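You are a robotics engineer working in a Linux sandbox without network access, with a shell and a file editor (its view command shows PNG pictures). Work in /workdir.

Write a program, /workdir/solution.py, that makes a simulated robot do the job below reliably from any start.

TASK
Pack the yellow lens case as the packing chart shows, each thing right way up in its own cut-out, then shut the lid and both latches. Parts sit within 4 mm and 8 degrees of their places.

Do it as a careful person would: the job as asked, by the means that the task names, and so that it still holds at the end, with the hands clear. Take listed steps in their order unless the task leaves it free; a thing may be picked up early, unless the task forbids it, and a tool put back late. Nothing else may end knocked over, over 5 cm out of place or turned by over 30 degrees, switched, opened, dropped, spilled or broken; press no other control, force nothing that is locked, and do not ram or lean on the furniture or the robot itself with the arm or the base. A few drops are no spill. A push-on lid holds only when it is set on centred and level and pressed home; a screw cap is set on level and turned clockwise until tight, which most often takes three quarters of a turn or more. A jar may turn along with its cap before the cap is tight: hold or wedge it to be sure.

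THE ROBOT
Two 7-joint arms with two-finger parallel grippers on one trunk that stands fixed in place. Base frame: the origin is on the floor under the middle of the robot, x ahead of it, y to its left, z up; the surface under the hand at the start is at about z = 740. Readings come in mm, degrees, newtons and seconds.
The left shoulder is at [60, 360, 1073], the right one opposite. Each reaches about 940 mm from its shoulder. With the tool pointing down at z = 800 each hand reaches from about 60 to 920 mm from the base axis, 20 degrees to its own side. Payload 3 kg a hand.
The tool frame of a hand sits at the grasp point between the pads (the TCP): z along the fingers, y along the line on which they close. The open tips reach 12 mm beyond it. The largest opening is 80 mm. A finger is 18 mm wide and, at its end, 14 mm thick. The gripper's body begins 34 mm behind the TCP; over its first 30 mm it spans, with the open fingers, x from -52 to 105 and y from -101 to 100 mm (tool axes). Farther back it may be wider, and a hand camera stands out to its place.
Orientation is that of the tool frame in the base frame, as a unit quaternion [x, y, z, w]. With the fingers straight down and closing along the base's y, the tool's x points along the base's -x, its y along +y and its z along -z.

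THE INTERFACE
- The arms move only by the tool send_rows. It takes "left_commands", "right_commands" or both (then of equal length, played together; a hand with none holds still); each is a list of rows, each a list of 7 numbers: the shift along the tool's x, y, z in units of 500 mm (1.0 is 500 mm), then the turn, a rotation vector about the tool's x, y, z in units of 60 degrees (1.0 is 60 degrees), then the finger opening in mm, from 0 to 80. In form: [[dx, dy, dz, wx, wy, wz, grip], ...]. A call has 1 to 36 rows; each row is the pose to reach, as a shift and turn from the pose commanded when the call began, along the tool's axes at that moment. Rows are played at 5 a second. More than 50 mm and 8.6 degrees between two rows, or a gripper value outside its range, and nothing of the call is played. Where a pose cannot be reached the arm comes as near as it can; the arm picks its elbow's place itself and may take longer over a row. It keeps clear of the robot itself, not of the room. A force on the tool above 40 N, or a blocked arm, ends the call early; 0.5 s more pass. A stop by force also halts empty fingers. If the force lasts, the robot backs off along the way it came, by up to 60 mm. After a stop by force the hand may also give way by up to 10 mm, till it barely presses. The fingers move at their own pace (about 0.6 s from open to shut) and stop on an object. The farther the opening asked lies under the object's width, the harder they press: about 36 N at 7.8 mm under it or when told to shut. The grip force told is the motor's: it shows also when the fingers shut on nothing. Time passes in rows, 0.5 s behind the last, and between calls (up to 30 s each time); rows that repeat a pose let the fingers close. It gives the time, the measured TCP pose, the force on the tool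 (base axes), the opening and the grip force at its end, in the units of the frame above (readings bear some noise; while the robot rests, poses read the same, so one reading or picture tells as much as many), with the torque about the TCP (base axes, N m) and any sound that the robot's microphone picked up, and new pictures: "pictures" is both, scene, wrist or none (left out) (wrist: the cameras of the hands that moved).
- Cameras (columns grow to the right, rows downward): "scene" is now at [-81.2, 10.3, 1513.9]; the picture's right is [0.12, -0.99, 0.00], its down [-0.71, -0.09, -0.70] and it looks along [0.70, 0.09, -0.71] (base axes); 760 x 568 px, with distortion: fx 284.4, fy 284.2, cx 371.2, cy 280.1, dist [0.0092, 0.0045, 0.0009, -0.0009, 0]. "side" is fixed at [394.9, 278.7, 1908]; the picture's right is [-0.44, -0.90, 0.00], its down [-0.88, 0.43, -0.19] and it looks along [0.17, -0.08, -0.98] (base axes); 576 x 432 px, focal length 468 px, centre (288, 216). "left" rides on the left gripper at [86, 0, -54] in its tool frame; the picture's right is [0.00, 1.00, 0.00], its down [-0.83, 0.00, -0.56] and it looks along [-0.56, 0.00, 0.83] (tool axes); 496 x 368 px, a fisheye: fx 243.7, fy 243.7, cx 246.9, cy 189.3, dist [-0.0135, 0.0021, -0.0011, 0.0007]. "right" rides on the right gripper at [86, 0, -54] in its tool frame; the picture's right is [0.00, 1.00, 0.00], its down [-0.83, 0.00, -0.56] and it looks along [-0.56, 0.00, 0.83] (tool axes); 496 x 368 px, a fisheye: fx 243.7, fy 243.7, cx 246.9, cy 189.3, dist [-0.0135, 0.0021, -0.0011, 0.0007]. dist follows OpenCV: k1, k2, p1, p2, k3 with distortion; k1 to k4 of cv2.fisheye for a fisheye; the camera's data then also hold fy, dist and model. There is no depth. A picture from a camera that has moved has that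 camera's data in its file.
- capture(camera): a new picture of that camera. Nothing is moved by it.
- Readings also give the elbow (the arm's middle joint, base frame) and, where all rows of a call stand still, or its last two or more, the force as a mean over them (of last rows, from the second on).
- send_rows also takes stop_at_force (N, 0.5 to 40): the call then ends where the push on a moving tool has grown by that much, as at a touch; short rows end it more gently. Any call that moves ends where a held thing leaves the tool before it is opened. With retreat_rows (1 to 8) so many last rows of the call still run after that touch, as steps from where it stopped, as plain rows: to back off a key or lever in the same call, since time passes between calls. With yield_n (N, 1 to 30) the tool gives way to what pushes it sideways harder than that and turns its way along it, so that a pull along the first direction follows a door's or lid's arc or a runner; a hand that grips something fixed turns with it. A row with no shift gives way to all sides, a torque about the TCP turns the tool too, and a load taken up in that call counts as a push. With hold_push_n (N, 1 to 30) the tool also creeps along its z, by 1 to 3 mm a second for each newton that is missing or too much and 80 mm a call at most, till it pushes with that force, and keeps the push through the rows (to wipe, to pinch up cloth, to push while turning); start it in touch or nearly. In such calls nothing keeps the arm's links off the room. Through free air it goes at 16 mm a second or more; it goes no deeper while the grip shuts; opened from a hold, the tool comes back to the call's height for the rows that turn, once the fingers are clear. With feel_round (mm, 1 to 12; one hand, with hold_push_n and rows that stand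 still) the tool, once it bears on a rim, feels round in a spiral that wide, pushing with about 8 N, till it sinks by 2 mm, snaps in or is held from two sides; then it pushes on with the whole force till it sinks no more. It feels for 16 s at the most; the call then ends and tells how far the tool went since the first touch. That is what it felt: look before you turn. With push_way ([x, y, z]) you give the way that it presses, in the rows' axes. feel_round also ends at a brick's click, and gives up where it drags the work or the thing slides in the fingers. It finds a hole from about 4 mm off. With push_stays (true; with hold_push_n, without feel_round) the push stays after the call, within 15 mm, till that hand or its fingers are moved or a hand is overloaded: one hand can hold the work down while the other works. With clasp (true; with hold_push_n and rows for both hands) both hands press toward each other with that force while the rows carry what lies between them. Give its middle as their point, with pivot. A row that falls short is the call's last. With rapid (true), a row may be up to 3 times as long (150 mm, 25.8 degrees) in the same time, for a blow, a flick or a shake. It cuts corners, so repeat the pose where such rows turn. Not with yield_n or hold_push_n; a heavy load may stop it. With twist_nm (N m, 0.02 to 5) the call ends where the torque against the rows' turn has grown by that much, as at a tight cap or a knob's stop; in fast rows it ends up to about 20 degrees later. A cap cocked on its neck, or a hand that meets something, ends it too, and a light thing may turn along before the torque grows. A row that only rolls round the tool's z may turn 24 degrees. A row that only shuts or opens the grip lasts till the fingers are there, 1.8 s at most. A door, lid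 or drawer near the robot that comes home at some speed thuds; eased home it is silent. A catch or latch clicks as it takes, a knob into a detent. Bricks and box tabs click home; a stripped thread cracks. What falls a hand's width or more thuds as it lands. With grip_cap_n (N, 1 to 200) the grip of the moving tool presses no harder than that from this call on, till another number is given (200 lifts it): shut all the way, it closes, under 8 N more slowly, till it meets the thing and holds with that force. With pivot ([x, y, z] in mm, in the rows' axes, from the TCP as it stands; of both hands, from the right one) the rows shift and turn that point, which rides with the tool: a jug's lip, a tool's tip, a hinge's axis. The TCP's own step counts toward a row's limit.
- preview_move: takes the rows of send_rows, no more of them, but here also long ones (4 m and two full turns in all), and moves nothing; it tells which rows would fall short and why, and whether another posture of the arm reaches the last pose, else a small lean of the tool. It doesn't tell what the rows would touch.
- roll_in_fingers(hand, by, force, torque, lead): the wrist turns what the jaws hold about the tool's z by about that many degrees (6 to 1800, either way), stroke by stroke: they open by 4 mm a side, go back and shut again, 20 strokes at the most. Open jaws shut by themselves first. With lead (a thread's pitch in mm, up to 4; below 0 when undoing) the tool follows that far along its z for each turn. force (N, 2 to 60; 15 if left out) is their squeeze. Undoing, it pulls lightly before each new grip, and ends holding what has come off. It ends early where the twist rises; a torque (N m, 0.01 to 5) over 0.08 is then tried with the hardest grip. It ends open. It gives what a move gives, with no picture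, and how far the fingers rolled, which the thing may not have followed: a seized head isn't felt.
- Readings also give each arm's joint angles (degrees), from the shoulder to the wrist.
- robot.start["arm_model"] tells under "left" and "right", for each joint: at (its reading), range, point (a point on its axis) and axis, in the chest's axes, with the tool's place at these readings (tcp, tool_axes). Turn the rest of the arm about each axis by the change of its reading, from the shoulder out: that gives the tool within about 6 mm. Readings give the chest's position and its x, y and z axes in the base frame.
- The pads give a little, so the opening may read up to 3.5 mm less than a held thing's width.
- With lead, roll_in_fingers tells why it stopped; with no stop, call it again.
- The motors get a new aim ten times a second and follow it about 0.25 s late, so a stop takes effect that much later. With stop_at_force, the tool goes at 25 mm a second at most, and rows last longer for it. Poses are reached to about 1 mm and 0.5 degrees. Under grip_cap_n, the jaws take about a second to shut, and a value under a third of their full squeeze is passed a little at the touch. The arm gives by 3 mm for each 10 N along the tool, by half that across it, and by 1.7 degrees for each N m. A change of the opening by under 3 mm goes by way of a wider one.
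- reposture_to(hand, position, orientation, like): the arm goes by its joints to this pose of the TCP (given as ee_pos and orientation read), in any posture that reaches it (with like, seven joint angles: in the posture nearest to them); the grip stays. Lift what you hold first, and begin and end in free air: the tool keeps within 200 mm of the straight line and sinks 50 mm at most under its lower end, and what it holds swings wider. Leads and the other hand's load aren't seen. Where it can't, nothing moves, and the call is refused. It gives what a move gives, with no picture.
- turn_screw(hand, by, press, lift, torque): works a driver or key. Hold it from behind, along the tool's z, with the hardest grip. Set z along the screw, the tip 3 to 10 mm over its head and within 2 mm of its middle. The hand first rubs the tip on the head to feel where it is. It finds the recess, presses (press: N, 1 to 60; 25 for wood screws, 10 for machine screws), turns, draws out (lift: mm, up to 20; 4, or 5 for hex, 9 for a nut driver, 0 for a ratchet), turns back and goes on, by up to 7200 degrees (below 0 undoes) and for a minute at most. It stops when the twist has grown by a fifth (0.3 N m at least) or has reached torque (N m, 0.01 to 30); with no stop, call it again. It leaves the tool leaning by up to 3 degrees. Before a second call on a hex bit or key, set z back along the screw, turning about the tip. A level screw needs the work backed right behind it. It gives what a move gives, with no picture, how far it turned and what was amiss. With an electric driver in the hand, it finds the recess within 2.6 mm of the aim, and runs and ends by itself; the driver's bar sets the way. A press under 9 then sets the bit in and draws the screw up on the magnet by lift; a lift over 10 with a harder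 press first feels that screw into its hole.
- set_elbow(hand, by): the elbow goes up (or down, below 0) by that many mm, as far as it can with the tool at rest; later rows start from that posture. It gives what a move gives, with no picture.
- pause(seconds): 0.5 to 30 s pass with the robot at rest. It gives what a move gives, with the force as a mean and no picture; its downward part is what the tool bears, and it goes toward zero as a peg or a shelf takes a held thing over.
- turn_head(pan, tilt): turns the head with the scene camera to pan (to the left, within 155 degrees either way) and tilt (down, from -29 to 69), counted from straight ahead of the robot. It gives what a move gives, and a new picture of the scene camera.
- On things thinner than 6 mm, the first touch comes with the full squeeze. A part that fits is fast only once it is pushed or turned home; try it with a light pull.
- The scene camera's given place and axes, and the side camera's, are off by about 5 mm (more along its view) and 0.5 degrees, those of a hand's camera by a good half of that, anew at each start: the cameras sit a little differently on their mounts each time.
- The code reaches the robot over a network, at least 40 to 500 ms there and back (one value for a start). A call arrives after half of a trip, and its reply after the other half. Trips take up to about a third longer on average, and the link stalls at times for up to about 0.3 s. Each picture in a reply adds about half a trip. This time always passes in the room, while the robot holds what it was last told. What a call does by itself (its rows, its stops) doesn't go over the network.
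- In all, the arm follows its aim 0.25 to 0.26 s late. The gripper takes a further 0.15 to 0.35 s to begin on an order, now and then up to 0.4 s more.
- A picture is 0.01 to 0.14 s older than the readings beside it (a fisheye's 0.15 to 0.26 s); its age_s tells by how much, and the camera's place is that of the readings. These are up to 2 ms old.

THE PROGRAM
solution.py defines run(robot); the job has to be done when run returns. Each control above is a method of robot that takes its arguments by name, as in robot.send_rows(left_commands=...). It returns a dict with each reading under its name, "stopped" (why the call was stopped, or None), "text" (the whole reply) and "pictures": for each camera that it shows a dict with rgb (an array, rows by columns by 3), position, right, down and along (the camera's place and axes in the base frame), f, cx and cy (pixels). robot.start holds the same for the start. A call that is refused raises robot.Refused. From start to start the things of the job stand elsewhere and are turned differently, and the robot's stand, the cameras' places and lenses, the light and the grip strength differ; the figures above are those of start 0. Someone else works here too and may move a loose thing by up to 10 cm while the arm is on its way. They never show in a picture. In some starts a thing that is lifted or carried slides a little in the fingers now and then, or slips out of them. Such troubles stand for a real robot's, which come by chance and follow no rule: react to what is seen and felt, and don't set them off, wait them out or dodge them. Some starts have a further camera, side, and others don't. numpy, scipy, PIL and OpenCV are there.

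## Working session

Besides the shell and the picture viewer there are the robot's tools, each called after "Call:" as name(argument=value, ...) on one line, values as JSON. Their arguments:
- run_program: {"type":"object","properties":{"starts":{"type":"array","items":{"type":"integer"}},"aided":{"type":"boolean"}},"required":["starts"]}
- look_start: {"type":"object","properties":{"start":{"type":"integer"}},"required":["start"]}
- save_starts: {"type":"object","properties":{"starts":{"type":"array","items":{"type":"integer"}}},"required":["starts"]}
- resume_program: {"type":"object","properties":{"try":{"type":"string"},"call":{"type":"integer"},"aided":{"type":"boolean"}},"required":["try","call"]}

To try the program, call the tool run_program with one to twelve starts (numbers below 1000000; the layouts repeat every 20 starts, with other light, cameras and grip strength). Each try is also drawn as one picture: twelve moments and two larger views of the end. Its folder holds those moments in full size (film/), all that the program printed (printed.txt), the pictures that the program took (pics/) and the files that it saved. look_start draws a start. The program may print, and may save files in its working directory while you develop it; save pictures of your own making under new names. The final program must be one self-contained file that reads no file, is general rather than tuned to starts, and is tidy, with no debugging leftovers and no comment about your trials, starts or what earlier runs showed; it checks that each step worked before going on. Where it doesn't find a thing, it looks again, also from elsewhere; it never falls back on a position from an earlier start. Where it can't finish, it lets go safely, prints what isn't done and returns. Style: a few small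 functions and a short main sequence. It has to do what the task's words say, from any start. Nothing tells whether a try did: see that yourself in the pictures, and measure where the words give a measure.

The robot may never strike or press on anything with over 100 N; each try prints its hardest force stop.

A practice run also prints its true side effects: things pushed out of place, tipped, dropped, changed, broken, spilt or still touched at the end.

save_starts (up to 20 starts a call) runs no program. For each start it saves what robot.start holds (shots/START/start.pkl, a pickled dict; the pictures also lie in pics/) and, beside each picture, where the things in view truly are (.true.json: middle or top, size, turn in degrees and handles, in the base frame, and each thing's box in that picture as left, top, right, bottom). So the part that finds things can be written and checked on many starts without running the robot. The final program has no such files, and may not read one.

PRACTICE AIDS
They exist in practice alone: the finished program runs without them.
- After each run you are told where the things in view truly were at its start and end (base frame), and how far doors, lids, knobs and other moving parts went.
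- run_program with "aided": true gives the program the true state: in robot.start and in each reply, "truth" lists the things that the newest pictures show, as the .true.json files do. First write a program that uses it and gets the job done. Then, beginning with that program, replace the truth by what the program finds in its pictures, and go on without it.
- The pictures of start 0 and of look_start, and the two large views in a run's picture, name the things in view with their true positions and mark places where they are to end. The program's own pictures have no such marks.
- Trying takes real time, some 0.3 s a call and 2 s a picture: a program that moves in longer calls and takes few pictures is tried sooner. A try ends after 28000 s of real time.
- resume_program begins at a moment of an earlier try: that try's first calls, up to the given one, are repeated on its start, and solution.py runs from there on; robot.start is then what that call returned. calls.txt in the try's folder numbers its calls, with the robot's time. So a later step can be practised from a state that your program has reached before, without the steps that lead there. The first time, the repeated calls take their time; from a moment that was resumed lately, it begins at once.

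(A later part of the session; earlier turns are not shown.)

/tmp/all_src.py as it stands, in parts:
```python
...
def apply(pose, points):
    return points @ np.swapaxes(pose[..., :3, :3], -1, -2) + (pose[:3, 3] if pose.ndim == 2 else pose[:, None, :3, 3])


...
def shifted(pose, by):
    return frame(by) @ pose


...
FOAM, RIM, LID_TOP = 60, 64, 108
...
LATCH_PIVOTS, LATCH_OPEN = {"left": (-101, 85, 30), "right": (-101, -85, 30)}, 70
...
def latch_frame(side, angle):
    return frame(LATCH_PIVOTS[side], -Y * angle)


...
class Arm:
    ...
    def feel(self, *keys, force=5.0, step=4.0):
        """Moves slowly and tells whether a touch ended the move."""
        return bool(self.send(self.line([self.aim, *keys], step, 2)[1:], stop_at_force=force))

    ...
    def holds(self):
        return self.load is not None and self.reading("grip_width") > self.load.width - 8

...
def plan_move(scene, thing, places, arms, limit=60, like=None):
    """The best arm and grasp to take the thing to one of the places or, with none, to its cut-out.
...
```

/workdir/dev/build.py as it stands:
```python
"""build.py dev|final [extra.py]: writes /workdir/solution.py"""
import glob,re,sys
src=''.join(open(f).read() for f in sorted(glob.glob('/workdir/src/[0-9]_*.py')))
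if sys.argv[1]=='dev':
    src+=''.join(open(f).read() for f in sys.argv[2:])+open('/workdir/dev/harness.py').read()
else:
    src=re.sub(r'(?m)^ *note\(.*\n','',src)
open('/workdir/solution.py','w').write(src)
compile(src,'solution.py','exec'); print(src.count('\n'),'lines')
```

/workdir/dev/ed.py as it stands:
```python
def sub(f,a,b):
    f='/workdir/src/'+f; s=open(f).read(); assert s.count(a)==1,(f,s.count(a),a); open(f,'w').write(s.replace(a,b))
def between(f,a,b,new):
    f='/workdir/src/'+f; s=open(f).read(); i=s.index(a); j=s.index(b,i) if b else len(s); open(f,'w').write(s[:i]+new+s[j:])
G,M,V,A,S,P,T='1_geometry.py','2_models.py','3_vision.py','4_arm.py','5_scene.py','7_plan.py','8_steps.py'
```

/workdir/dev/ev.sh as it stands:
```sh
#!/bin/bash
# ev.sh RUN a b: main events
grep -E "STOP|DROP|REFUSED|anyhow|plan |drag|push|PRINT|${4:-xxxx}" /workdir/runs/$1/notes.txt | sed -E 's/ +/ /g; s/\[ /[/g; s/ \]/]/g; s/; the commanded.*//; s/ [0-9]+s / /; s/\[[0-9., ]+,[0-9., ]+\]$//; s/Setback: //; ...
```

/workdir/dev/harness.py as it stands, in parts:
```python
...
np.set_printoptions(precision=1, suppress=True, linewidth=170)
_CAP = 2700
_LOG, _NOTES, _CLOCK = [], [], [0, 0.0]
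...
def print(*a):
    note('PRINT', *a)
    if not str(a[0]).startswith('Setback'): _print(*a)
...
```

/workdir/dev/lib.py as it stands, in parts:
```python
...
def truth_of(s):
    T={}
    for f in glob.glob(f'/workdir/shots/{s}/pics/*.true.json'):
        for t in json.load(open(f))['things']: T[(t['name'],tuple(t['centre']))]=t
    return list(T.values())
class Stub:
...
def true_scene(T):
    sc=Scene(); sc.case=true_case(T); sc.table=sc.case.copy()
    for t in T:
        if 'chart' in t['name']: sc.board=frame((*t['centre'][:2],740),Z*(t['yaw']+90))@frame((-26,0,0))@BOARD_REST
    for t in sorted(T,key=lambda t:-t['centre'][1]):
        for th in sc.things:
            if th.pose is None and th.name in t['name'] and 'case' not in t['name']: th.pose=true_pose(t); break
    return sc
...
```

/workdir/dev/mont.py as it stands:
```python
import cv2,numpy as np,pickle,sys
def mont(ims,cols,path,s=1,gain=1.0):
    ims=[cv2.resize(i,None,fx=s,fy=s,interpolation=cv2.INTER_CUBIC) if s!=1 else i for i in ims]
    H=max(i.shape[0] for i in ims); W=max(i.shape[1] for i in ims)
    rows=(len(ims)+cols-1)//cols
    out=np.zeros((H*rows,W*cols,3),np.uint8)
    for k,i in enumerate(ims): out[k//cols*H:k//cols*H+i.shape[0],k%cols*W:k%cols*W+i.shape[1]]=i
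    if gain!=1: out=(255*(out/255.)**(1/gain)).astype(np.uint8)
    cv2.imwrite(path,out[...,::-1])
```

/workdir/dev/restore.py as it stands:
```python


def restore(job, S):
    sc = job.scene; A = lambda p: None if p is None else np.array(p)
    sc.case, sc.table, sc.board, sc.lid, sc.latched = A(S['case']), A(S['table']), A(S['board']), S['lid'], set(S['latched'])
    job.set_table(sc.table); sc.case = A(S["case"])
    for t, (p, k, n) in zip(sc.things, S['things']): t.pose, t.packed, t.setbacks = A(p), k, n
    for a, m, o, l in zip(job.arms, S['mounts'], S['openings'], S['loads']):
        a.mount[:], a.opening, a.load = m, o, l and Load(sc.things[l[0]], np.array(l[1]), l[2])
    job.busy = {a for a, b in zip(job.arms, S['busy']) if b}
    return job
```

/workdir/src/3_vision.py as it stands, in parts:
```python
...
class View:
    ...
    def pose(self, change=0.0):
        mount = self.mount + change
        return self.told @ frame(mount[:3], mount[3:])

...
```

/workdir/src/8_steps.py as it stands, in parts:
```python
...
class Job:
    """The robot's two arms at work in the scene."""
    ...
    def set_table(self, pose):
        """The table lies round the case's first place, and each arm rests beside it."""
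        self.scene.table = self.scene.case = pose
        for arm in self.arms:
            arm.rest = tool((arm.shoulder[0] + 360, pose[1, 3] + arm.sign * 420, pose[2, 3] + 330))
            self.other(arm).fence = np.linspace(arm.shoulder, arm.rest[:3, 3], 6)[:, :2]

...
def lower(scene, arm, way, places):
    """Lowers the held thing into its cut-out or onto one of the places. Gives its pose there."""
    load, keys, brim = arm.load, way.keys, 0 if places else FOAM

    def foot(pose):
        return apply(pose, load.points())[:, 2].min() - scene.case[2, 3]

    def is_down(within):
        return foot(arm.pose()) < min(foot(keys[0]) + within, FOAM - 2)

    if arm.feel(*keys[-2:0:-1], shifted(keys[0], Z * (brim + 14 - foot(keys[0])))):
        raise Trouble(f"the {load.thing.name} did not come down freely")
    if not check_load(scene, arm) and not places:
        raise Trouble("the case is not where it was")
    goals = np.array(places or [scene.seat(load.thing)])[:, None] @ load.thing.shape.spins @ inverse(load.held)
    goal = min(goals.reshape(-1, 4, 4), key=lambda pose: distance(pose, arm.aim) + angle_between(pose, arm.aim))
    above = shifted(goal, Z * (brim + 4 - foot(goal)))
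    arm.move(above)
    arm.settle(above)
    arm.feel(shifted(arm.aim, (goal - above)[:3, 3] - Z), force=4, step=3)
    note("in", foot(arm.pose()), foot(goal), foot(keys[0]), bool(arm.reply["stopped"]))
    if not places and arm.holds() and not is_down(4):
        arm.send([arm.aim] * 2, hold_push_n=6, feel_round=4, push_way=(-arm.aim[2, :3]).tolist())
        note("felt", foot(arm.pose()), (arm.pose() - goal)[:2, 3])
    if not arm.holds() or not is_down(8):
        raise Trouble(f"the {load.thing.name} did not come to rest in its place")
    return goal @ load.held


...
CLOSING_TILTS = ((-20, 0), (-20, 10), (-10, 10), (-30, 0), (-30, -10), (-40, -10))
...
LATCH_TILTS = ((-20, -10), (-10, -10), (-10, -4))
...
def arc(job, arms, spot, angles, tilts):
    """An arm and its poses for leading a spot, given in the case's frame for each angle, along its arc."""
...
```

```bash
cd /workdir; cat > /tmp/e8.py <<'EOF'
exec(open('/workdir/dev/ed.py').read())
sub(T,"""    def is_down(within):
        return foot(arm.pose()) < min(foot(keys[0]) + within, FOAM - 2)

    if arm.feel(*keys[-2:0:-1], shifted(keys[0], Z * (brim + 14 - foot(keys[0])))):
""","""    planned = foot(keys[0])
    if arm.feel(*keys[-2:0:-1], shifted(keys[0], Z * (brim + 14 - planned))):
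""")
sub(T,"foot(goal), foot(keys[0]), bool","foot(goal), planned, bool")
sub(T,"arm.holds() and not is_down(4):","arm.holds() and foot(arm.pose()) > min(planned + 4, FOAM - 3):")
sub(T,"not arm.holds() or not is_down(8):","not arm.holds() or foot(arm.pose()) > min(planned + 8, FOAM - 2):")
EOF
python3 /tmp/e8.py; cat > /tmp/t48.py <<'EOF'
exec(open('/workdir/dev/lib.py').read())
# plans for all 20 layouts, straight or not
a=int(sys.argv[1])
for s in range(a,20,2):
    st=pickle.load(open(f'/workdir/shots/{s}/start.pkl','rb')); job=Job(Stub(st)); sc=job.scene=true_scene(truth_of(s)); job.set_table(sc.case); out=[]
    left=[t for t in sc.things if t.pose is not None]
    while left:
        for limit,t in itertools.product((25,40),left):
            p=plan_move(sc,t,[],job.arms,limit)
            if p: t.packed=True; left.remove(t); out.append('%d'%p.cost); break
        else: break
    print(s,' '.join(out),'LEFT',[t.name for t in left],[bool(arc(job,job.arms,tab_at,[*range(100,5,-2),0],CLOSING_TILTS)[0])]+[bool(arc(job,job.arms,lambda angle: apply(latch_frame(side, angle), np.array([-6, 0, 52])),range(LATCH_OPEN, 1, -4), LATCH_TILTS)[0]) for side in LATCH_PIVOTS],flush=True)
EOF
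python3 /tmp/t48.py 0 > /tmp/o1 & python3 /tmp/t48.py 1 > /tmp/o2; wait; sort -n /tmp/o1 /tmp/o2
```

```text
0 9 4 8 9 10 3 3 4 6 3 LEFT [] [True, True, True]
1 9 5 5 3 16 7 6 4 7 3 LEFT [] [True, True, True]
2 11 7 5 14 9 4 12 7 5 16 LEFT [] [True, True, True]
3 13 5 6 17 9 3 6 4 3 LEFT ['wide lens'] [True, True, True]
4 17 7 6 4 11 9 2 4 15 5 LEFT [] [True, True, True]
5 9 5 5 20 17 4 4 7 2 LEFT ['battery'] [True, True, True]
6 9 9 5 3 7 3 11 3 4 2 LEFT [] [True, True, True]
7 9 4 5 4 12 6 3 5 4 2 LEFT [] [True, True, True]
8 11 4 5 8 13 6 3 4 2 LEFT ['card holder'] [True, True, True]
9 9 4 5 7 6 4 4 24 6 2 LEFT [] [True, True, True]
10 9 3 5 8 9 5 19 4 4 2 LEFT [] [True, True, True]
11 9 4 5 4 13 7 3 3 11 4 LEFT [] [True, True, True]
12 11 13 5 3 14 6 8 4 14 3 LEFT [] [True, True, True]
13 11 6 5 15 8 2 5 6 2 LEFT ['wide lens'] [True, True, True]
14 12 13 7 18 7 5 20 6 8 3 LEFT [] [True, True, True]
15 9 5 6 9 7 4 3 9 3 LEFT ['wide lens'] [True, True, True]
16 10 5 5 5 18 19 3 4 7 4 LEFT [] [True, True, True]
17 17 13 7 5 14 21 9 5 4 LEFT ['filter wallet'] [True, True, True]
18 9 6 5 7 5 4 12 9 17 LEFT ['filter wallet'] [True, True, True]
19 9 4 6 3 4 6 4 3 LEFT ['lens brush', 'card holder'] [True, True, True]
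```

```bash
cd /workdir; sed -i 's/^_CAP = 2700/_CAP = 2400/' dev/harness.py; python3 dev/build.py dev dev/drop.py
```

```text
1798 lines
```

Call:
run_program(starts=[83,84,85,86,87,88,89,90,91,92,93,94], aided=true)

```text
start 83: the program ran to its end; ended at 737 s after 382 calls; force stops 0; side effects: mini flash on the floor; picture: runs/019_start83/film.png
truly, at the start (base frame, mm): wide lens middle [682.0, -27.0, 770.0], turned -138.0 degrees; portrait lens middle [606.0, 591.0, 778.0], turned 76.0 degrees; fisheye lens middle [522.0, 310.0, 765.0], turned -9.0 degrees; air blower middle [725.0, -146.0, 783.0], turned -49.0 degrees; flash unit middle [571.0, -155.0, 777.0], turned 149.0 degrees; orange battery middle [619.0, -305.0, 767.0], turned -52.0 degrees; orange battery middle [456.0, 298.0, 767.0], turned 54.0 degrees; filter wallet middle [663.0, 360.0, 769.0], turned 134.0 degrees; card holder middle [398.0, -198.0, 763.0], turned 102.0 degrees; lens brush middle [353.0, 439.0, 751.0], turned -114.0 degrees; lens case lid middle [663.0, 98.0, 898.0], turned to 100.0 degrees (shut 0.0, open 100.0); left lens case latch middle [381.0, 183.0, 776.0], turned to 70.0 degrees (shut 0.0, open 70.0); yellow lens case middle [507.0, 98.0, 772.0], turned -90.0 degrees; right lens case latch middle [381.0, 13.0, 776.0], turned to 70.0 degrees (shut 0.0, open 70.0); packing chart middle [833.0, 419.0, 873.0], turned -89.0 degrees
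truly, at the end (base frame, mm): wide lens middle [682.0, -27.0, 770.0], turned -138.0 degrees; portrait lens middle [559.0, 115.0, 794.0], turned 25.0 degrees; fisheye lens middle [558.0, 49.0, 801.0], turned 10.0 degrees; air blower middle [559.0, -8.0, 793.0], turned -55.0 degrees; flash unit middle [-3.0, 602.0, 28.0], turned -122.0 degrees; orange battery middle [494.0, 90.0, 799.0], turned -90.0 degrees; orange battery middle [493.0, 132.0, 799.0], turned 90.0 degrees; filter wallet middle [498.0, 17.0, 797.0], turned -90.0 degrees; card holder middle [451.0, 12.0, 801.0], turned 90.0 degrees; lens brush middle [444.0, 104.0, 801.0], turned 90.0 degrees; packing chart middle [833.0, 419.0, 873.0], turned -89.0 degrees; lens case lid middle [663.0, 98.0, 898.0], turned to 100.0 degrees (shut 0.0, open 100.0); right lens case latch middle [381.0, 13.0, 776.0], turned to 70.0 degrees (shut 0.0, open 70.0)
truly, parts that move: lens case lid turns from 0 (shut) to 100 (open) degrees: 100 at the start, 100 to 100 on the way, 100 at the end; left lens case latch turns from 0 (shut) to 70 (open) degrees: 70 at the start, 70 to 70 on the way, 70 at the end; right lens case latch turns from 0 (shut) to 70 (open) degrees: 70 at the start, 70 to 70 on the way, 70 at the end
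^^^^^^^^^^^^^^^^^^^^^^^
  File "solution.py", line 891, in candidates
    poses += [scattered(face, spots, range(0, 360 if abs(face[2, 2]) < 0.9 else 1 if thing.shape.round else 180, step))]
              ~~~~~~~~~^^^^^^^^^^^^^^^^^^^^^^^^^^^^^^^^^^^^^^^^^^^^^^^^^^^^^^^^^^^^^^^^^^^^^^^^^^^^^^^^^^^^^^^^^^^^^^^^
  File "solution.py", line 511, in scattered
    poses[:, :3, 3] += np.tile(spots, (len(yaws), 1))
ValueError: operands could not be broadcast together with shapes (0,3) (0,0,780,3) (0,3)

start 84: the program ran to its end; ended at 1375 s after 630 calls; force stops 0; side effects: none; picture: runs/019_start84/film.png
truly, at the start (base frame, mm): wide lens middle [562.0, -255.0, 770.0], turned -73.0 degrees; portrait lens middle [646.0, 423.0, 778.0], turned -75.0 degrees; fisheye lens middle [429.0, 208.0, 765.0], turned 38.0 degrees; air blower middle [792.0, -311.0, 783.0], turned -37.0 degrees; flash unit middle [414.0, -525.0, 777.0], turned 62.0 degrees; orange battery middle [335.0, -287.0, 767.0], turned -180.0 degrees; orange battery middle [604.0, 195.0, 767.0], turned 6.0 degrees; filter wallet middle [654.0, 307.0, 769.0], turned 173.0 degrees; card holder middle [424.0, -287.0, 763.0], turned -16.0 degrees; lens brush middle [515.0, 262.0, 751.0], turned -61.0 degrees; lens case lid middle [663.0, -52.0, 898.0], turned to 100.0 degrees (shut 0.0, open 100.0); left lens case latch middle [381.0, 33.0, 776.0], turned to 70.0 degrees (shut 0.0, open 70.0); yellow lens case middle [507.0, -52.0, 772.0], turned -90.0 degrees; right lens case latch middle [381.0, -137.0, 776.0], turned to 70.0 degrees (shut 0.0, open 70.0); packing chart middle [832.0, 229.0, 873.0], turned -90.0 degrees
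truly, at the end (base frame, mm): wide lens middle [556.0, 41.0, 800.0], turned -109.0 degrees; portrait lens middle [557.0, -35.0, 794.0], turned -60.0 degrees; fisheye lens middle [557.0, -101.0, 801.0], turned 73.0 degrees; air blower middle [557.0, -157.0, 793.0], turned -103.0 degrees; flash unit middle [470.0, 39.0, 795.0], turned 90.0 degrees; orange battery middle [491.0, -61.0, 799.0], turned 90.0 degrees; orange battery middle [491.0, -19.0, 799.0], turned 90.0 degrees; filter wallet middle [498.0, -133.0, 797.0], turned -90.0 degrees; card holder middle [449.0, -139.0, 801.0], turned 90.0 degrees; lens brush middle [441.0, -47.0, 801.0], turned -90.0 degrees; left lens case latch middle [405.0, 33.0, 800.0], turned to 0.0 degrees (shut 0.0, open 70.0); right lens case latch middle [404.0, -137.0, 800.0], turned to 0.0 degrees (shut 0.0, open 70.0)
truly, parts that move: lens case lid turns from 0 (shut) to 100 (open) degrees: 100 at the start, -0 to 100 on the way, -0 at the end; left lens case latch turns from 0 (shut) to 70 (open) degrees: 70 at the start, 0 to 70 on the way, 0 at the end; right lens case latch turns from 0 (shut) to 70 (open) degrees: 70 at the start, 0 to 70 on the way, 0 at the end
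The case is packed, and its lid and both latches are shut.

start 85: the program ran to its end; ended at 2400 s after 1118 calls; force stops 1, the hardest at 40 N; side effects: lens brush is still touched; picture: runs/019_start85/film.png
truly, at the start (base frame, mm): wide lens middle [788.0, -37.0, 770.0], turned 156.0 degrees; portrait lens middle [688.0, 506.0, 778.0], turned -141.0 degrees; fisheye lens middle [520.0, 372.0, 765.0], turned -40.0 degrees; air blower middle [700.0, -303.0, 783.0], turned 36.0 degrees; flash unit middle [487.0, -191.0, 777.0], turned 30.0 degrees; orange battery middle [406.0, -284.0, 767.0], turned -33.0 degrees; orange battery middle [730.0, 242.0, 767.0], turned 116.0 degrees; filter wallet middle [496.0, 523.0, 769.0], turned 134.0 degrees; card holder middle [639.0, -181.0, 763.0], turned -176.0 degrees; lens brush middle [418.0, 355.0, 751.0], turned 75.0 degrees; lens case lid middle [713.0, 98.0, 898.0], turned to 100.0 degrees (shut 0.0, open 100.0); left lens case latch middle [431.0, 183.0, 776.0], turned to 70.0 degrees (shut 0.0, open 70.0); yellow lens case middle [557.0, 98.0, 772.0], turned -90.0 degrees; right lens case latch middle [431.0, 13.0, 776.0], turned to 70.0 degrees (shut 0.0, open 70.0); packing chart middle [868.0, 463.0, 873.0], turned -91.0 degrees
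truly, at the end (base frame, mm): wide lens middle [610.0, 192.0, 800.0], turned -122.0 degrees; portrait lens middle [610.0, 115.0, 794.0], turned 96.0 degrees; fisheye lens middle [595.0, 347.0, 765.0], turned 3.0 degrees; air blower middle [610.0, -8.0, 793.0], turned 39.0 degrees; flash unit middle [524.0, 191.0, 795.0], turned 90.0 degrees; orange battery middle [544.0, 90.0, 799.0], turned 90.0 degrees; orange battery middle [545.0, 133.0, 799.0], turned 90.0 degrees; filter wallet middle [549.0, 19.0, 797.0], turned 90.0 degrees; card holder middle [502.0, 13.0, 801.0], turned -90.0 degrees; lens brush middle [420.0, 91.0, 748.0], turned -100.0 degrees; right lens case latch middle [432.0, 14.0, 776.0], turned to 70.0 degrees (shut 0.0, open 70.0); left lens case latch middle [433.0, 184.0, 776.0], turned to 70.0 degrees (shut 0.0, open 70.0); yellow lens case middle [558.0, 98.0, 772.0], turned -90.0 degrees; lens case lid middle [715.0, 97.0, 898.0], turned to 100.0 degrees (shut 0.0, open 100.0)
truly, parts that move: lens case lid turns from 0 (shut) to 100 (open) degrees: 100 at the start, 24.2 to 100 on the way, 100 at the end; left lens case latch turns from 0 (shut) to 70 (open) degrees: 70 at the start, 70 to 70 on the way, 70 at the end; right lens case latch turns from 0 (shut) to 70 (open) degrees: 70 at the start, 70 to 70 on the way, 70 at the end
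time cap

start 86: the program ran to its end; ended at 1518 s after 669 calls; force stops 0; side effects: none; picture: runs/019_start86/film.png
truly, at the start (base frame, mm): wide lens middle [642.0, -220.0, 770.0], turned -17.0 degrees; portrait lens middle [574.0, 366.0, 778.0], turned -156.0 degrees; fisheye lens middle [431.0, 239.0, 765.0], turned 82.0 degrees; air blower middle [619.0, -354.0, 783.0], turned 177.0 degrees; flash unit middle [509.0, -234.0, 777.0], turned 20.0 degrees; orange battery middle [686.0, -435.0, 767.0], turned -97.0 degrees; orange battery middle [738.0, 465.0, 767.0], turned 119.0 degrees; filter wallet middle [617.0, 291.0, 769.0], turned 136.0 degrees; card holder middle [497.0, -315.0, 763.0], turned 53.0 degrees; lens brush middle [531.0, 262.0, 751.0], turned -56.0 degrees; lens case lid middle [713.0, 48.0, 898.0], turned to 100.0 degrees (shut 0.0, open 100.0); yellow lens case middle [557.0, 48.0, 772.0], turned -90.0 degrees; left lens case latch middle [431.0, 133.0, 776.0], turned to 70.0 degrees (shut 0.0, open 70.0); packing chart middle [889.0, 311.0, 873.0], turned -91.0 degrees; right lens case latch middle [431.0, -37.0, 776.0], turned to 70.0 degrees (shut 0.0, open 70.0)
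truly, at the end (base frame, mm): wide lens middle [608.0, 142.0, 800.0], turned -20.0 degrees; portrait lens middle [608.0, 66.0, 794.0], turned -127.0 degrees; fisheye lens middle [610.0, 0.0, 801.0], turned -122.0 degrees; air blower middle [610.0, -57.0, 793.0], turned -178.0 degrees; flash unit middle [529.0, -15.0, 838.0], turned 0.0 degrees; orange battery middle [542.0, 41.0, 799.0], turned -89.0 degrees; orange battery middle [544.0, 82.0, 799.0], turned 90.0 degrees; filter wallet middle [550.0, -31.0, 797.0], turned 90.0 degrees; card holder middle [500.0, -39.0, 801.0], turned 90.0 degrees; lens brush middle [493.0, 54.0, 801.0], turned -90.0 degrees; lens case lid middle [713.0, 48.0, 898.0], turned to 100.0 degrees (shut 0.0, open 100.0); packing chart middle [889.0, 311.0, 873.0], turned -91.0 degrees; yellow lens case middle [557.0, 48.0, 772.0], turned -90.0 degrees; left lens case latch middle [431.0, 133.0, 776.0], turned to 70.0 degrees (shut 0.0, open 70.0); right lens case latch middle [431.0, -37.0, 776.0], turned to 70.0 degrees (shut 0.0, open 70.0)
truly, parts that move: lens case lid turns from 0 (shut) to 100 (open) degrees: 100 at the start, 100 to 100 on the way, 100 at the end; left lens case latch turns from 0 (shut) to 70 (open) degrees: 70 at the start, 70 to 70 on the way, 70 at the end; right lens case latch turns from 0 (shut) to 70 (open) degrees: 70 at the start, 70 to 70 on the way, 70 at the end
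^^^^^^^^^^^^^^^^^^^^^^^
  File "solution.py", line 891, in candidates
    poses += [scattered(face, spots, range(0, 360 if abs(face[2, 2]) < 0.9 else 1 if thing.shape.round else 180, step))]
              ~~~~~~~~~^^^^^^^^^^^^^^^^^^^^^^^^^^^^^^^^^^^^^^^^^^^^^^^^^^^^^^^^^^^^^^^^^^^^^^^^^^^^^^^^^^^^^^^^^^^^^^^^
  File "solution.py", line 511, in scattered
    poses[:, :3, 3] += np.tile(spots, (len(yaws), 1))
ValueError: operands could not be broadcast together with shapes (0,3) (0,0,384,3) (0,3)

start 87: the program ran to its end; ended at 1541 s after 769 calls; force stops 0; side effects: none; picture: runs/019_start87/film.png
truly, at the start (base frame, mm): wide lens middle [826.0, -238.0, 770.0], turned 12.0 degrees; portrait lens middle [724.0, 450.0, 778.0], turned -154.0 degrees; fisheye lens middle [707.0, 318.0, 765.0], turned -105.0 degrees; air blower middle [600.0, -274.0, 783.0], turned 143.0 degrees; flash unit middle [519.0, -205.0, 777.0], turned 17.0 degrees; orange battery middle [669.0, -301.0, 767.0], turned 65.0 degrees; orange battery middle [533.0, 223.0, 767.0], turned 165.0 degrees; filter wallet middle [556.0, 337.0, 769.0], turned -177.0 degrees; card holder middle [521.0, -467.0, 763.0], turned 45.0 degrees; lens brush middle [527.0, 420.0, 751.0], turned -91.0 degrees; left lens case latch middle [531.0, 83.0, 776.0], turned to 70.0 degrees (shut 0.0, open 70.0); lens case lid middle [813.0, -2.0, 898.0], turned to 100.0 degrees (shut 0.0, open 100.0); yellow lens case middle [657.0, -2.0, 772.0], turned -90.0 degrees; right lens case latch middle [531.0, -87.0, 776.0], turned to 70.0 degrees (shut 0.0, open 70.0)
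truly, at the end (base frame, mm): wide lens middle [707.0, 93.0, 800.0], turned -43.0 degrees; portrait lens middle [707.0, 15.0, 794.0], turned -154.0 degrees; fisheye lens middle [707.0, -51.0, 801.0], turned -62.0 degrees; air blower middle [707.0, -108.0, 793.0], turned 171.0 degrees; flash unit middle [620.0, 89.0, 795.0], turned 90.0 degrees; orange battery middle [641.0, -11.0, 799.0], turned 90.0 degrees; orange battery middle [640.0, 32.0, 799.0], turned -89.0 degrees; filter wallet middle [646.0, -82.0, 797.0], turned 90.0 degrees; card holder middle [599.0, -89.0, 801.0], turned 90.0 degrees; lens brush middle [591.0, 3.0, 801.0], turned 90.0 degrees
truly, parts that move: left lens case latch turns from 0 (shut) to 70 (open) degrees: 70 at the start, 0 to 70 on the way, 0 at the end; lens case lid turns from 0 (shut) to 100 (open) degrees: 100 at the start, -0 to 100 on the way, -0 at the end; right lens case latch turns from 0 (shut) to 70 (open) degrees: 70 at the start, 0.1 to 70 on the way, 0.1 at the end
The case is packed, and its lid and both latches are shut.

start 88: the program ran to its end; ended at 966 s after 498 calls; force stops 0; side effects: wide lens is still touched; picture: runs/019_start88/film.png
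truly, at the start (base frame, mm): wide lens middle [783.0, -193.0, 770.0], turned -98.0 degrees; portrait lens middle [593.0, 335.0, 778.0], turned 35.0 degrees; fisheye lens middle [625.0, 227.0, 765.0], turned -65.0 degrees; air blower middle [471.0, -369.0, 783.0], turned -17.0 degrees; flash unit middle [527.0, -198.0, 777.0], turned 30.0 degrees; orange battery middle [634.0, -321.0, 767.0], turned -121.0 degrees; orange battery middle [720.0, 454.0, 767.0], turned -102.0 degrees; filter wallet middle [454.0, 166.0, 769.0], turned -134.0 degrees; card holder middle [902.0, -257.0, 763.0], turned 135.0 degrees; lens brush middle [497.0, 326.0, 751.0], turned 46.0 degrees; left lens case latch middle [481.0, 83.0, 776.0], turned to 70.0 degrees (shut 0.0, open 70.0); right lens case latch middle [481.0, -87.0, 776.0], turned to 70.0 degrees (shut 0.0, open 70.0); lens case lid middle [763.0, -2.0, 898.0], turned to 100.0 degrees (shut 0.0, open 100.0); yellow lens case middle [607.0, -2.0, 772.0], turned -90.0 degrees; packing chart middle [900.0, 350.0, 873.0], turned -97.0 degrees
truly, at the end (base frame, mm): wide lens middle [828.0, -142.0, 882.0], turned -100.0 degrees; portrait lens middle [658.0, 16.0, 794.0], turned 58.0 degrees; fisheye lens middle [657.0, -51.0, 801.0], turned -50.0 degrees; air blower middle [657.0, -107.0, 793.0], turned 1.0 degrees; flash unit middle [572.0, 90.0, 795.0], turned 90.0 degrees; orange battery middle [591.0, -10.0, 799.0], turned -90.0 degrees; orange battery middle [593.0, 32.0, 799.0], turned -90.0 degrees; filter wallet middle [598.0, -83.0, 797.0], turned -91.0 degrees; card holder middle [902.0, -257.0, 763.0], turned 135.0 degrees; lens brush middle [541.0, 4.0, 801.0], turned -91.0 degrees; lens case lid middle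 [762.0, -3.0, 898.0], turned to 100.0 degrees (shut 0.0, open 100.0); yellow lens case middle [606.0, -2.0, 772.0], turned -90.0 degrees; right lens case latch middle [479.0, -86.0, 776.0], turned to 70.0 degrees (shut 0.0, open 70.0); left lens case latch middle [481.0, 84.0, 776.0], turned to 70.0 degrees (shut 0.0, open 70.0)
truly, parts that move: left lens case latch turns from 0 (shut) to 70 (open) degrees: 70 at the start, 70 to 70 on the way, 70 at the end; right lens case latch turns from 0 (shut) to 70 (open) degrees: 70 at the start, 70 to 70 on the way, 70 at the end; lens case lid turns from 0 (shut) to 100 (open) degrees: 100 at the start, 100 to 100 on the way, 100 at the end
Not done: packing the wide lens; packing the card holder; shutting the lid and the latches.

start 89: the program ran to its end; ended at 1375 s after 622 calls; force stops 0; side effects: none; picture: runs/019_start89/film.png
truly, at the start (base frame, mm): wide lens middle [700.0, -287.0, 770.0], turned 175.0 degrees; portrait lens middle [727.0, 426.0, 778.0], turned 109.0 degrees; fisheye lens middle [755.0, 252.0, 765.0], turned -126.0 degrees; air blower middle [794.0, -394.0, 783.0], turned 80.0 degrees; flash unit middle [609.0, -346.0, 777.0], turned -168.0 degrees; orange battery middle [599.0, -260.0, 767.0], turned 80.0 degrees; orange battery middle [587.0, 339.0, 767.0], turned 147.0 degrees; filter wallet middle [648.0, 471.0, 769.0], turned 95.0 degrees; card holder middle [538.0, -239.0, 763.0], turned 73.0 degrees; lens brush middle [599.0, 287.0, 751.0], turned 6.0 degrees; left lens case latch middle [531.0, 133.0, 776.0], turned to 70.0 degrees (shut 0.0, open 70.0); yellow lens case middle [657.0, 48.0, 772.0], turned -90.0 degrees; right lens case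 latch middle [531.0, -37.0, 776.0], turned to 70.0 degrees (shut 0.0, open 70.0); lens case lid middle [813.0, 48.0, 898.0], turned to 100.0 degrees (shut 0.0, open 100.0)
truly, at the end (base frame, mm): wide lens middle [707.0, 142.0, 800.0], turned -165.0 degrees; portrait lens middle [707.0, 67.0, 794.0], turned 118.0 degrees; fisheye lens middle [706.0, 0.0, 801.0], turned -112.0 degrees; air blower middle [706.0, -57.0, 793.0], turned 99.0 degrees; flash unit middle [622.0, 141.0, 795.0], turned 90.0 degrees; orange battery middle [641.0, 42.0, 799.0], turned 90.0 degrees; orange battery middle [641.0, 83.0, 799.0], turned 91.0 degrees; filter wallet middle [647.0, -31.0, 797.0], turned 90.0 degrees; card holder middle [599.0, -37.0, 801.0], turned 89.0 degrees; lens brush middle [591.0, 56.0, 801.0], turned 90.0 degrees; left lens case latch middle [555.0, 134.0, 800.0], turned to 0.0 degrees (shut 0.0, open 70.0)
truly, parts that move: left lens case latch turns from 0 (shut) to 70 (open) degrees: 70 at the start, 0 to 70 on the way, 0 at the end; right lens case latch turns from 0 (shut) to 70 (open) degrees: 70 at the start, 0.1 to 70 on the way, 0.1 at the end; lens case lid turns from 0 (shut) to 100 (open) degrees: 100 at the start, -0 to 100 on the way, -0 at the end
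The case is packed, and its lid and both latches are shut.

start 90: the program ran to its end; ended at 1319 s after 696 calls; force stops 0; side effects: none; picture: runs/019_start90/film.png
truly, at the start (base frame, mm): wide lens middle [862.0, -145.0, 770.0], turned -1.0 degrees; portrait lens middle [762.0, 397.0, 778.0], turned 106.0 degrees; fisheye lens middle [628.0, 373.0, 765.0], turned -41.0 degrees; air blower middle [641.0, -283.0, 783.0], turned 151.0 degrees; flash unit middle [838.0, -302.0, 777.0], turned 39.0 degrees; orange battery middle [621.0, -170.0, 767.0], turned -77.0 degrees; orange battery middle [609.0, 519.0, 767.0], turned -34.0 degrees; filter wallet middle [776.0, 295.0, 769.0], turned -21.0 degrees; card holder middle [511.0, -63.0, 763.0], turned -87.0 degrees; lens brush middle [763.0, 566.0, 751.0], turned -171.0 degrees; left lens case latch middle [531.0, 183.0, 776.0], turned to 70.0 degrees (shut 0.0, open 70.0); right lens case latch middle [531.0, 13.0, 776.0], turned to 70.0 degrees (shut 0.0, open 70.0); yellow lens case middle [657.0, 98.0, 772.0], turned -90.0 degrees; lens case lid middle [813.0, 98.0, 898.0], turned to 100.0 degrees (shut 0.0, open 100.0)
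truly, at the end (base frame, mm): wide lens middle [710.0, 193.0, 800.0], turned 120.0 degrees; portrait lens middle [708.0, 116.0, 794.0], turned 152.0 degrees; fisheye lens middle [707.0, 51.0, 801.0], turned -38.0 degrees; air blower middle [707.0, -6.0, 793.0], turned 149.0 degrees; flash unit middle [623.0, 192.0, 795.0], turned 89.0 degrees; orange battery middle [643.0, 92.0, 799.0], turned -91.0 degrees; orange battery middle [642.0, 133.0, 799.0], turned -90.0 degrees; filter wallet middle [648.0, 20.0, 797.0], turned -91.0 degrees; card holder middle [599.0, 14.0, 801.0], turned -91.0 degrees; lens brush middle [593.0, 106.0, 801.0], turned 89.0 degrees
truly, parts that move: left lens case latch turns from 0 (shut) to 70 (open) degrees: 70 at the start, 0 to 70 on the way, 0 at the end; right lens case latch turns from 0 (shut) to 70 (open) degrees: 70 at the start, 0.2 to 70 on the way, 0.2 at the end; lens case lid turns from 0 (shut) to 100 (open) degrees: 100 at the start, -0 to 100 on the way, -0 at the end
The case is packed, and its lid and both latches are shut.

start 91: the program ran to its end; ended at 1102 s after 556 calls; force stops 0; side effects: none; picture: runs/019_start91/film.png
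truly, at the start (base frame, mm): wide lens middle [539.0, -355.0, 770.0], turned -82.0 degrees; portrait lens middle [655.0, 237.0, 778.0], turned -26.0 degrees; fisheye lens middle [578.0, 238.0, 765.0], turned -162.0 degrees; air blower middle [643.0, -350.0, 783.0], turned 178.0 degrees; flash unit middle [434.0, -426.0, 777.0], turned 7.0 degrees; orange battery middle [528.0, -264.0, 767.0], turned 95.0 degrees; orange battery middle [772.0, 415.0, 767.0], turned 97.0 degrees; filter wallet middle [594.0, 398.0, 769.0], turned -53.0 degrees; card holder middle [436.0, -275.0, 763.0], turned 40.0 degrees; lens brush middle [474.0, 195.0, 751.0], turned -135.0 degrees; lens case lid middle [713.0, -52.0, 898.0], turned to 100.0 degrees (shut 0.0, open 100.0); right lens case latch middle [431.0, -137.0, 776.0], turned to 70.0 degrees (shut 0.0, open 70.0); yellow lens case middle [557.0, -52.0, 772.0], turned -90.0 degrees; packing chart middle [933.0, 221.0, 873.0], turned -91.0 degrees; left lens case latch middle [431.0, 33.0, 776.0], turned to 70.0 degrees (shut 0.0, open 70.0)
truly, at the end (base frame, mm): wide lens middle [607.0, 43.0, 800.0], turned -86.0 degrees; fisheye lens middle [607.0, -100.0, 801.0], turned -159.0 degrees; air blower middle [606.0, -157.0, 793.0], turned -173.0 degrees; orange battery middle [542.0, -17.0, 799.0], turned -90.0 degrees; orange battery middle [541.0, -60.0, 799.0], turned 90.0 degrees; card holder middle [498.0, -137.0, 801.0], turned 90.0 degrees; lens brush middle [491.0, -45.0, 801.0], turned 90.0 degrees; left lens case latch middle [455.0, 34.0, 800.0], turned to 0.0 degrees (shut 0.0, open 70.0); right lens case latch middle [454.0, -136.0, 800.0], turned to 0.0 degrees (shut 0.0, open 70.0)
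truly, parts that move: lens case lid turns from 0 (shut) to 100 (open) degrees: 100 at the start, -0 to 100 on the way, -0 at the end; right lens case latch turns from 0 (shut) to 70 (open) degrees: 70 at the start, 0 to 70 on the way, 0 at the end; left lens case latch turns from 0 (shut) to 70 (open) degrees: 70 at the start, 0 to 70 on the way, 0 at the end
The case is packed, and its lid and both latches are shut.

start 92: the program ran to its end; ended at 1433 s after 647 calls; force stops 0; side effects: none; picture: runs/019_start92/film.png
truly, at the start (base frame, mm): wide lens middle [552.0, -169.0, 770.0], turned 163.0 degrees; portrait lens middle [583.0, 376.0, 778.0], turned -148.0 degrees; fisheye lens middle [364.0, 298.0, 765.0], turned 91.0 degrees; air blower middle [491.0, -301.0, 783.0], turned 164.0 degrees; flash unit middle [300.0, 76.0, 777.0], turned 55.0 degrees; orange battery middle [305.0, -26.0, 767.0], turned -17.0 degrees; orange battery middle [603.0, 506.0, 767.0], turned -69.0 degrees; filter wallet middle [332.0, 358.0, 769.0], turned -155.0 degrees; card holder middle [467.0, -99.0, 763.0], turned 0.0 degrees; lens brush middle [410.0, 465.0, 751.0], turned -149.0 degrees; lens case lid middle [613.0, 98.0, 898.0], turned to 100.0 degrees (shut 0.0, open 100.0); left lens case latch middle [331.0, 183.0, 776.0], turned to 70.0 degrees (shut 0.0, open 70.0); yellow lens case middle [457.0, 98.0, 772.0], turned -90.0 degrees; right lens case latch middle [331.0, 13.0, 776.0], turned to 70.0 degrees (shut 0.0, open 70.0); packing chart middle [755.0, 390.0, 873.0], turned -89.0 degrees
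truly, at the end (base frame, mm): wide lens middle [507.0, 193.0, 800.0], turned 135.0 degrees; portrait lens middle [508.0, 116.0, 794.0], turned -123.0 degrees; fisheye lens middle [507.0, 50.0, 801.0], turned 122.0 degrees; air blower middle [507.0, -7.0, 793.0], turned 170.0 degrees; flash unit middle [422.0, 190.0, 795.0], turned -90.0 degrees; orange battery middle [442.0, 90.0, 799.0], turned -90.0 degrees; orange battery middle [441.0, 133.0, 799.0], turned -90.0 degrees; filter wallet middle [448.0, 19.0, 797.0], turned 90.0 degrees; lens brush middle [391.0, 105.0, 801.0], turned 90.0 degrees; packing chart middle [755.0, 390.0, 873.0], turned -89.0 degrees; left lens case latch middle [355.0, 184.0, 800.0], turned to 0.0 degrees (shut 0.0, open 70.0); right lens case latch middle [355.0, 14.0, 800.0], turned to 0.1 degrees (shut 0.0, open 70.0)
truly, parts that move: lens case lid turns from 0 (shut) to 100 (open) degrees: 100 at the start, -0 to 100 on the way, -0 at the end; left lens case latch turns from 0 (shut) to 70 (open) degrees: 70 at the start, 0 to 70 on the way, 0 at the end; right lens case latch turns from 0 (shut) to 70 (open) degrees: 70 at the start, 0.1 to 70 on the way, 0.1 at the end
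The case is packed, and its lid and both latches are shut.

start 93: the program ran to its end; ended at 1914 s after 1106 calls; force stops 0; side effects: lens brush on the floor; picture: runs/019_start93/film.png
truly, at the start (base frame, mm): wide lens middle [775.0, -65.0, 770.0], turned -152.0 degrees; portrait lens middle [660.0, 426.0, 778.0], turned -4.0 degrees; fisheye lens middle [493.0, 262.0, 765.0], turned -38.0 degrees; air blower middle [490.0, -312.0, 783.0], turned -84.0 degrees; flash unit middle [598.0, -254.0, 777.0], turned -9.0 degrees; orange battery middle [578.0, -359.0, 767.0], turned -97.0 degrees; orange battery middle [534.0, 334.0, 767.0], turned -44.0 degrees; filter wallet middle [608.0, 351.0, 769.0], turned -30.0 degrees; card holder middle [741.0, -185.0, 763.0], turned 143.0 degrees; lens brush middle [426.0, 269.0, 751.0], turned 105.0 degrees; left lens case latch middle [481.0, 133.0, 776.0], turned to 70.0 degrees (shut 0.0, open 70.0); yellow lens case middle [607.0, 48.0, 772.0], turned -90.0 degrees; lens case lid middle [763.0, 48.0, 898.0], turned to 100.0 degrees (shut 0.0, open 100.0); right lens case latch middle [481.0, -37.0, 776.0], turned to 70.0 degrees (shut 0.0, open 70.0); packing chart middle [836.0, 321.0, 873.0], turned -91.0 degrees
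truly, at the end (base frame, mm): wide lens middle [657.0, 143.0, 800.0], turned 118.0 degrees; portrait lens middle [657.0, 65.0, 794.0], turned 15.0 degrees; fisheye lens middle [658.0, 1.0, 801.0], turned -29.0 degrees; air blower middle [657.0, -57.0, 793.0], turned -9.0 degrees; flash unit middle [571.0, 141.0, 795.0], turned 91.0 degrees; orange battery middle [592.0, 41.0, 799.0], turned -90.0 degrees; orange battery middle [591.0, 82.0, 799.0], turned -90.0 degrees; filter wallet middle [597.0, -31.0, 797.0], turned -91.0 degrees; card holder middle [550.0, -37.0, 801.0], turned -90.0 degrees; lens brush middle [416.0, 594.0, 8.0], turned -100.0 degrees; right lens case latch middle [480.0, -37.0, 776.0], turned to 70.0 degrees (shut 0.0, open 70.0); left lens case latch middle [479.0, 133.0, 776.0], turned to 70.0 degrees (shut 0.0, open 70.0)
truly, parts that move: left lens case latch turns from 0 (shut) to 70 (open) degrees: 70 at the start, 70 to 70 on the way, 70 at the end; lens case lid turns from 0 (shut) to 100 (open) degrees: 100 at the start, 11.6 to 100 on the way, 100 at the end; right lens case latch turns from 0 (shut) to 70 (open) degrees: 70 at the start, 70 to 70 on the way, 70 at the end
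Not done: packing the lens brush; shutting the lid and the latches.

start 94: the program ran to its end; ended at 1504 s after 803 calls; force stops 0; side effects: none; picture: runs/019_start94/film.png
truly, at the start (base frame, mm): wide lens middle [614.0, -135.0, 770.0], turned -143.0 degrees; portrait lens middle [495.0, 363.0, 778.0], turned 2.0 degrees; fisheye lens middle [346.0, 315.0, 765.0], turned 94.0 degrees; air blower middle [429.0, -268.0, 783.0], turned -28.0 degrees; flash unit middle [519.0, -271.0, 777.0], turned 66.0 degrees; orange battery middle [455.0, -178.0, 767.0], turned 63.0 degrees; orange battery middle [556.0, 414.0, 767.0], turned 171.0 degrees; filter wallet middle [381.0, 457.0, 769.0], turned 171.0 degrees; card holder middle [379.0, -180.0, 763.0], turned 58.0 degrees; lens brush middle [301.0, 480.0, 751.0], turned 72.0 degrees; lens case lid middle [613.0, 48.0, 898.0], turned to 100.0 degrees (shut 0.0, open 100.0); left lens case latch middle [331.0, 133.0, 776.0], turned to 70.0 degrees (shut 0.0, open 70.0); yellow lens case middle [457.0, 48.0, 772.0], turned -90.0 degrees; right lens case latch middle [331.0, -37.0, 776.0], turned to 70.0 degrees (shut 0.0, open 70.0); packing chart middle [730.0, 390.0, 873.0], turned -85.0 degrees
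truly, at the end (base frame, mm): wide lens middle [507.0, 142.0, 800.0], turned 172.0 degrees; portrait lens middle [508.0, 66.0, 794.0], turned -12.0 degrees; air blower middle [506.0, -57.0, 793.0], turned -28.0 degrees; flash unit middle [423.0, 140.0, 795.0], turned 89.0 degrees; orange battery middle [441.0, 82.0, 799.0], turned 89.0 degrees; orange battery middle [442.0, 41.0, 799.0], turned -91.0 degrees; filter wallet middle [447.0, -31.0, 797.0], turned 89.0 degrees; card holder middle [399.0, -37.0, 801.0], turned 89.0 degrees; lens brush middle [392.0, 55.0, 801.0], turned 90.0 degrees; packing chart middle [730.0, 390.0, 873.0], turned -85.0 degrees; left lens case latch middle [355.0, 134.0, 800.0], turned to 0.0 degrees (shut 0.0, open 70.0); right lens case latch middle [354.0, -36.0, 800.0], turned to 0.1 degrees (shut 0.0, open 70.0)
truly, parts that move: lens case lid turns from 0 (shut) to 100 (open) degrees: 100 at the start, -0 to 100 on the way, -0 at the end; left lens case latch turns from 0 (shut) to 70 (open) degrees: 70 at the start, 0 to 70 on the way, 0 at the end; right lens case latch turns from 0 (shut) to 70 (open) degrees: 70 at the start, 0.1 to 70 on the way, 0.1 at the end
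The case is packed, and its lid and both latches are shut.
```

```bash
cd /workdir; echo == 88; dev/ev.sh 019_start88 0 2000 | grep -v "^#[0-9]* plan.* c[0-9] .* 0 $" | cut -c1-125; echo == 86; dev/ev.sh 019_start86 480 2000 | cut -c1-125;  echo == 83; dev/ev.sh 019_start83 280 2000 | cut -c1-125
```

```text
== 88
#42 plan air blower c12 right w42 pick[y14 t0 o64 n2 c3] place[y29 t0 o48 n2 c9] 0 
#126 DROP wide lens [187 -195.2 298.5]
#151 anyhow wide lens 0.82 [213 -138.7 30.] [-0. 0. 1.] 
#178 anyhow wide lens 0.79 [213 -138.4 30.] [0. -0. 1.] 
#178 plan lens brush c14 left w16 pick[y45 t0 o38 n2 c6] place[y-90 t0 o22 n2 c8] 0 
#194 DROP lens brush [-123 318. 155.6]
#218 anyhow lens brush 0.87 [-69 396.3 8.] [-0.1 -1. 0.] 
#228 anyhow lens brush 0.75 [-69 396. 8.] [0.1 1. -0.] 
#228 plan lens brush c20 left w22 pick[y-8 t44 o44 n2 c5] place[y-135 t-45 o28 n2 c5] 10 0.00
#252 plan lens brush c39 left w16 pick[y154 t-44 o38 n2 c20] place[y-90 t45 o22 n2 c12] 0 
#275 PRINT the lens brush did not come to rest in its place.
#358 DROP battery [-15 -41.3 172.5]
#380 anyhow battery 0.97 [-56 -32.9 80.7] [-0.8 0.5 -0.] 
#388 anyhow battery 0.98 [-56 -33. 80.6] [-0.8 0.5 0.] 
#388 plan battery c19 right w20 pick[y147 t44 o42 n2 c7] place[y180 t-45 o26 n2 c7] 8 1.00
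#451 plan lens brush c11 left w16 pick[y0 t0 o38 n2 c2] place[y-90 t0 o22 n2 c8] 0 
#476 plan wide lens c36 right w56 pick[y-88 t45 o78 n2 c17] place[y119 t44 o62 n2 c6] 0 
#494 PRINT no free way for the right arm.
#495 PRINT no free way for the right arm.
#496 PRINT no free way for the right arm.
#497 PRINT no free way for the right arm.
#498 PRINT no free way for the right arm.
#498 PRINT no free way for the right arm.
#498 PRINT no free way for the right arm.
#498 PRINT no free way for the right arm.
#498 PRINT Not done: packing the wide lens; packing the card holder; shutting the lid and the latches.
== 86
#487 anyhow flash unit 0.56 [8. 6 61.7] [0.6 0.2 0.8] 
#500 anyhow flash unit 0.56 [18 1.4 57.7] [0.5 0.2 0.8] [0.0, 0.0, 0.0, 0.0, 0.56, -0.05]
#500 PRINT no way to take: flash unit.
#517 anyhow flash unit 0.35 [19 39.8 56.1] [0.6 -0.3 0.7] 
#533 anyhow flash unit 0.78 [-33 -63.1 98.1] [-0. -1. -0.] 
#543 anyhow flash unit 0.79 [-33 -63. 98.7] [-0. -1. 0.] 
#543 plan flash unit c38 right w56 pick[y98 t-10 o78 n2 c20] place[y0 t75 o62 n2 c2] 8 1.00
#549 PRINT the fingers did not close on the flash unit.
#569 anyhow flash unit 0.57 [18 -14.1 67.2] [0.4 0.5 0.8] 
#583 anyhow flash unit 0.51 [20 -13.1 66.4] [0.3 0.6 0.7] [0.0, 0.0, 0.0, 0.0, 0.51, -0.05]
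#599 anyhow flash unit 0.56 [-25 -63.2 93.1] [-0. -1. 0.] 
#612 anyhow flash unit 0.77 [-20. -63 94.8] [-0. -1. 0.] 
#612 plan flash unit c46 right w34 pick[y88 t1 o44 n2 c29] place[y-45 t89 o40 n2 c6] 8 1.00
#619 PRINT the flash unit is not where it was.
#640 anyhow flash unit 0.45 [23 -18.7 59.9] [0.3 0.6 0.8] 
#652 anyhow flash unit 0.44 [14 3.2 56.3] [0.6 0.2 0.8] [0.0, 0.0, 0.0, 0.0, 0.44, -0.05]
#669 anyhow flash unit 0.40 [488 583.7 17.] [-0.6 0.8 0.] 
#669 PRINT ^^^^^^^^^^^^^^^^^^^^^^^
== 83
#300 plan flash unit c4 right w34 pick[y-30 t0 o56 n2 c2] place[y90 t0 o40 n2 c1] 0 
#314 DROP flash unit [-31 2.7 196.1]
#339 anyhow flash unit 0.48 [13 56.5 73.2] [0.6 -0.6 0.6] 
#347 anyhow flash unit 0.49 [16 55.2 66.6] [0.5 -0.6 0.6] [0.0, 0.0, 0.0, 0.0, 0.49, -0.05]
#364 anyhow flash unit 0.32 [24 46.1 90.4] [0.8 -0.3 0.5] 
#382 anyhow flash unit 0.56 [418. 571 17.] [1. 0. 0.] 
#382 PRINT ^^^^^^^^^^^^^^^^^^^^^^^
```

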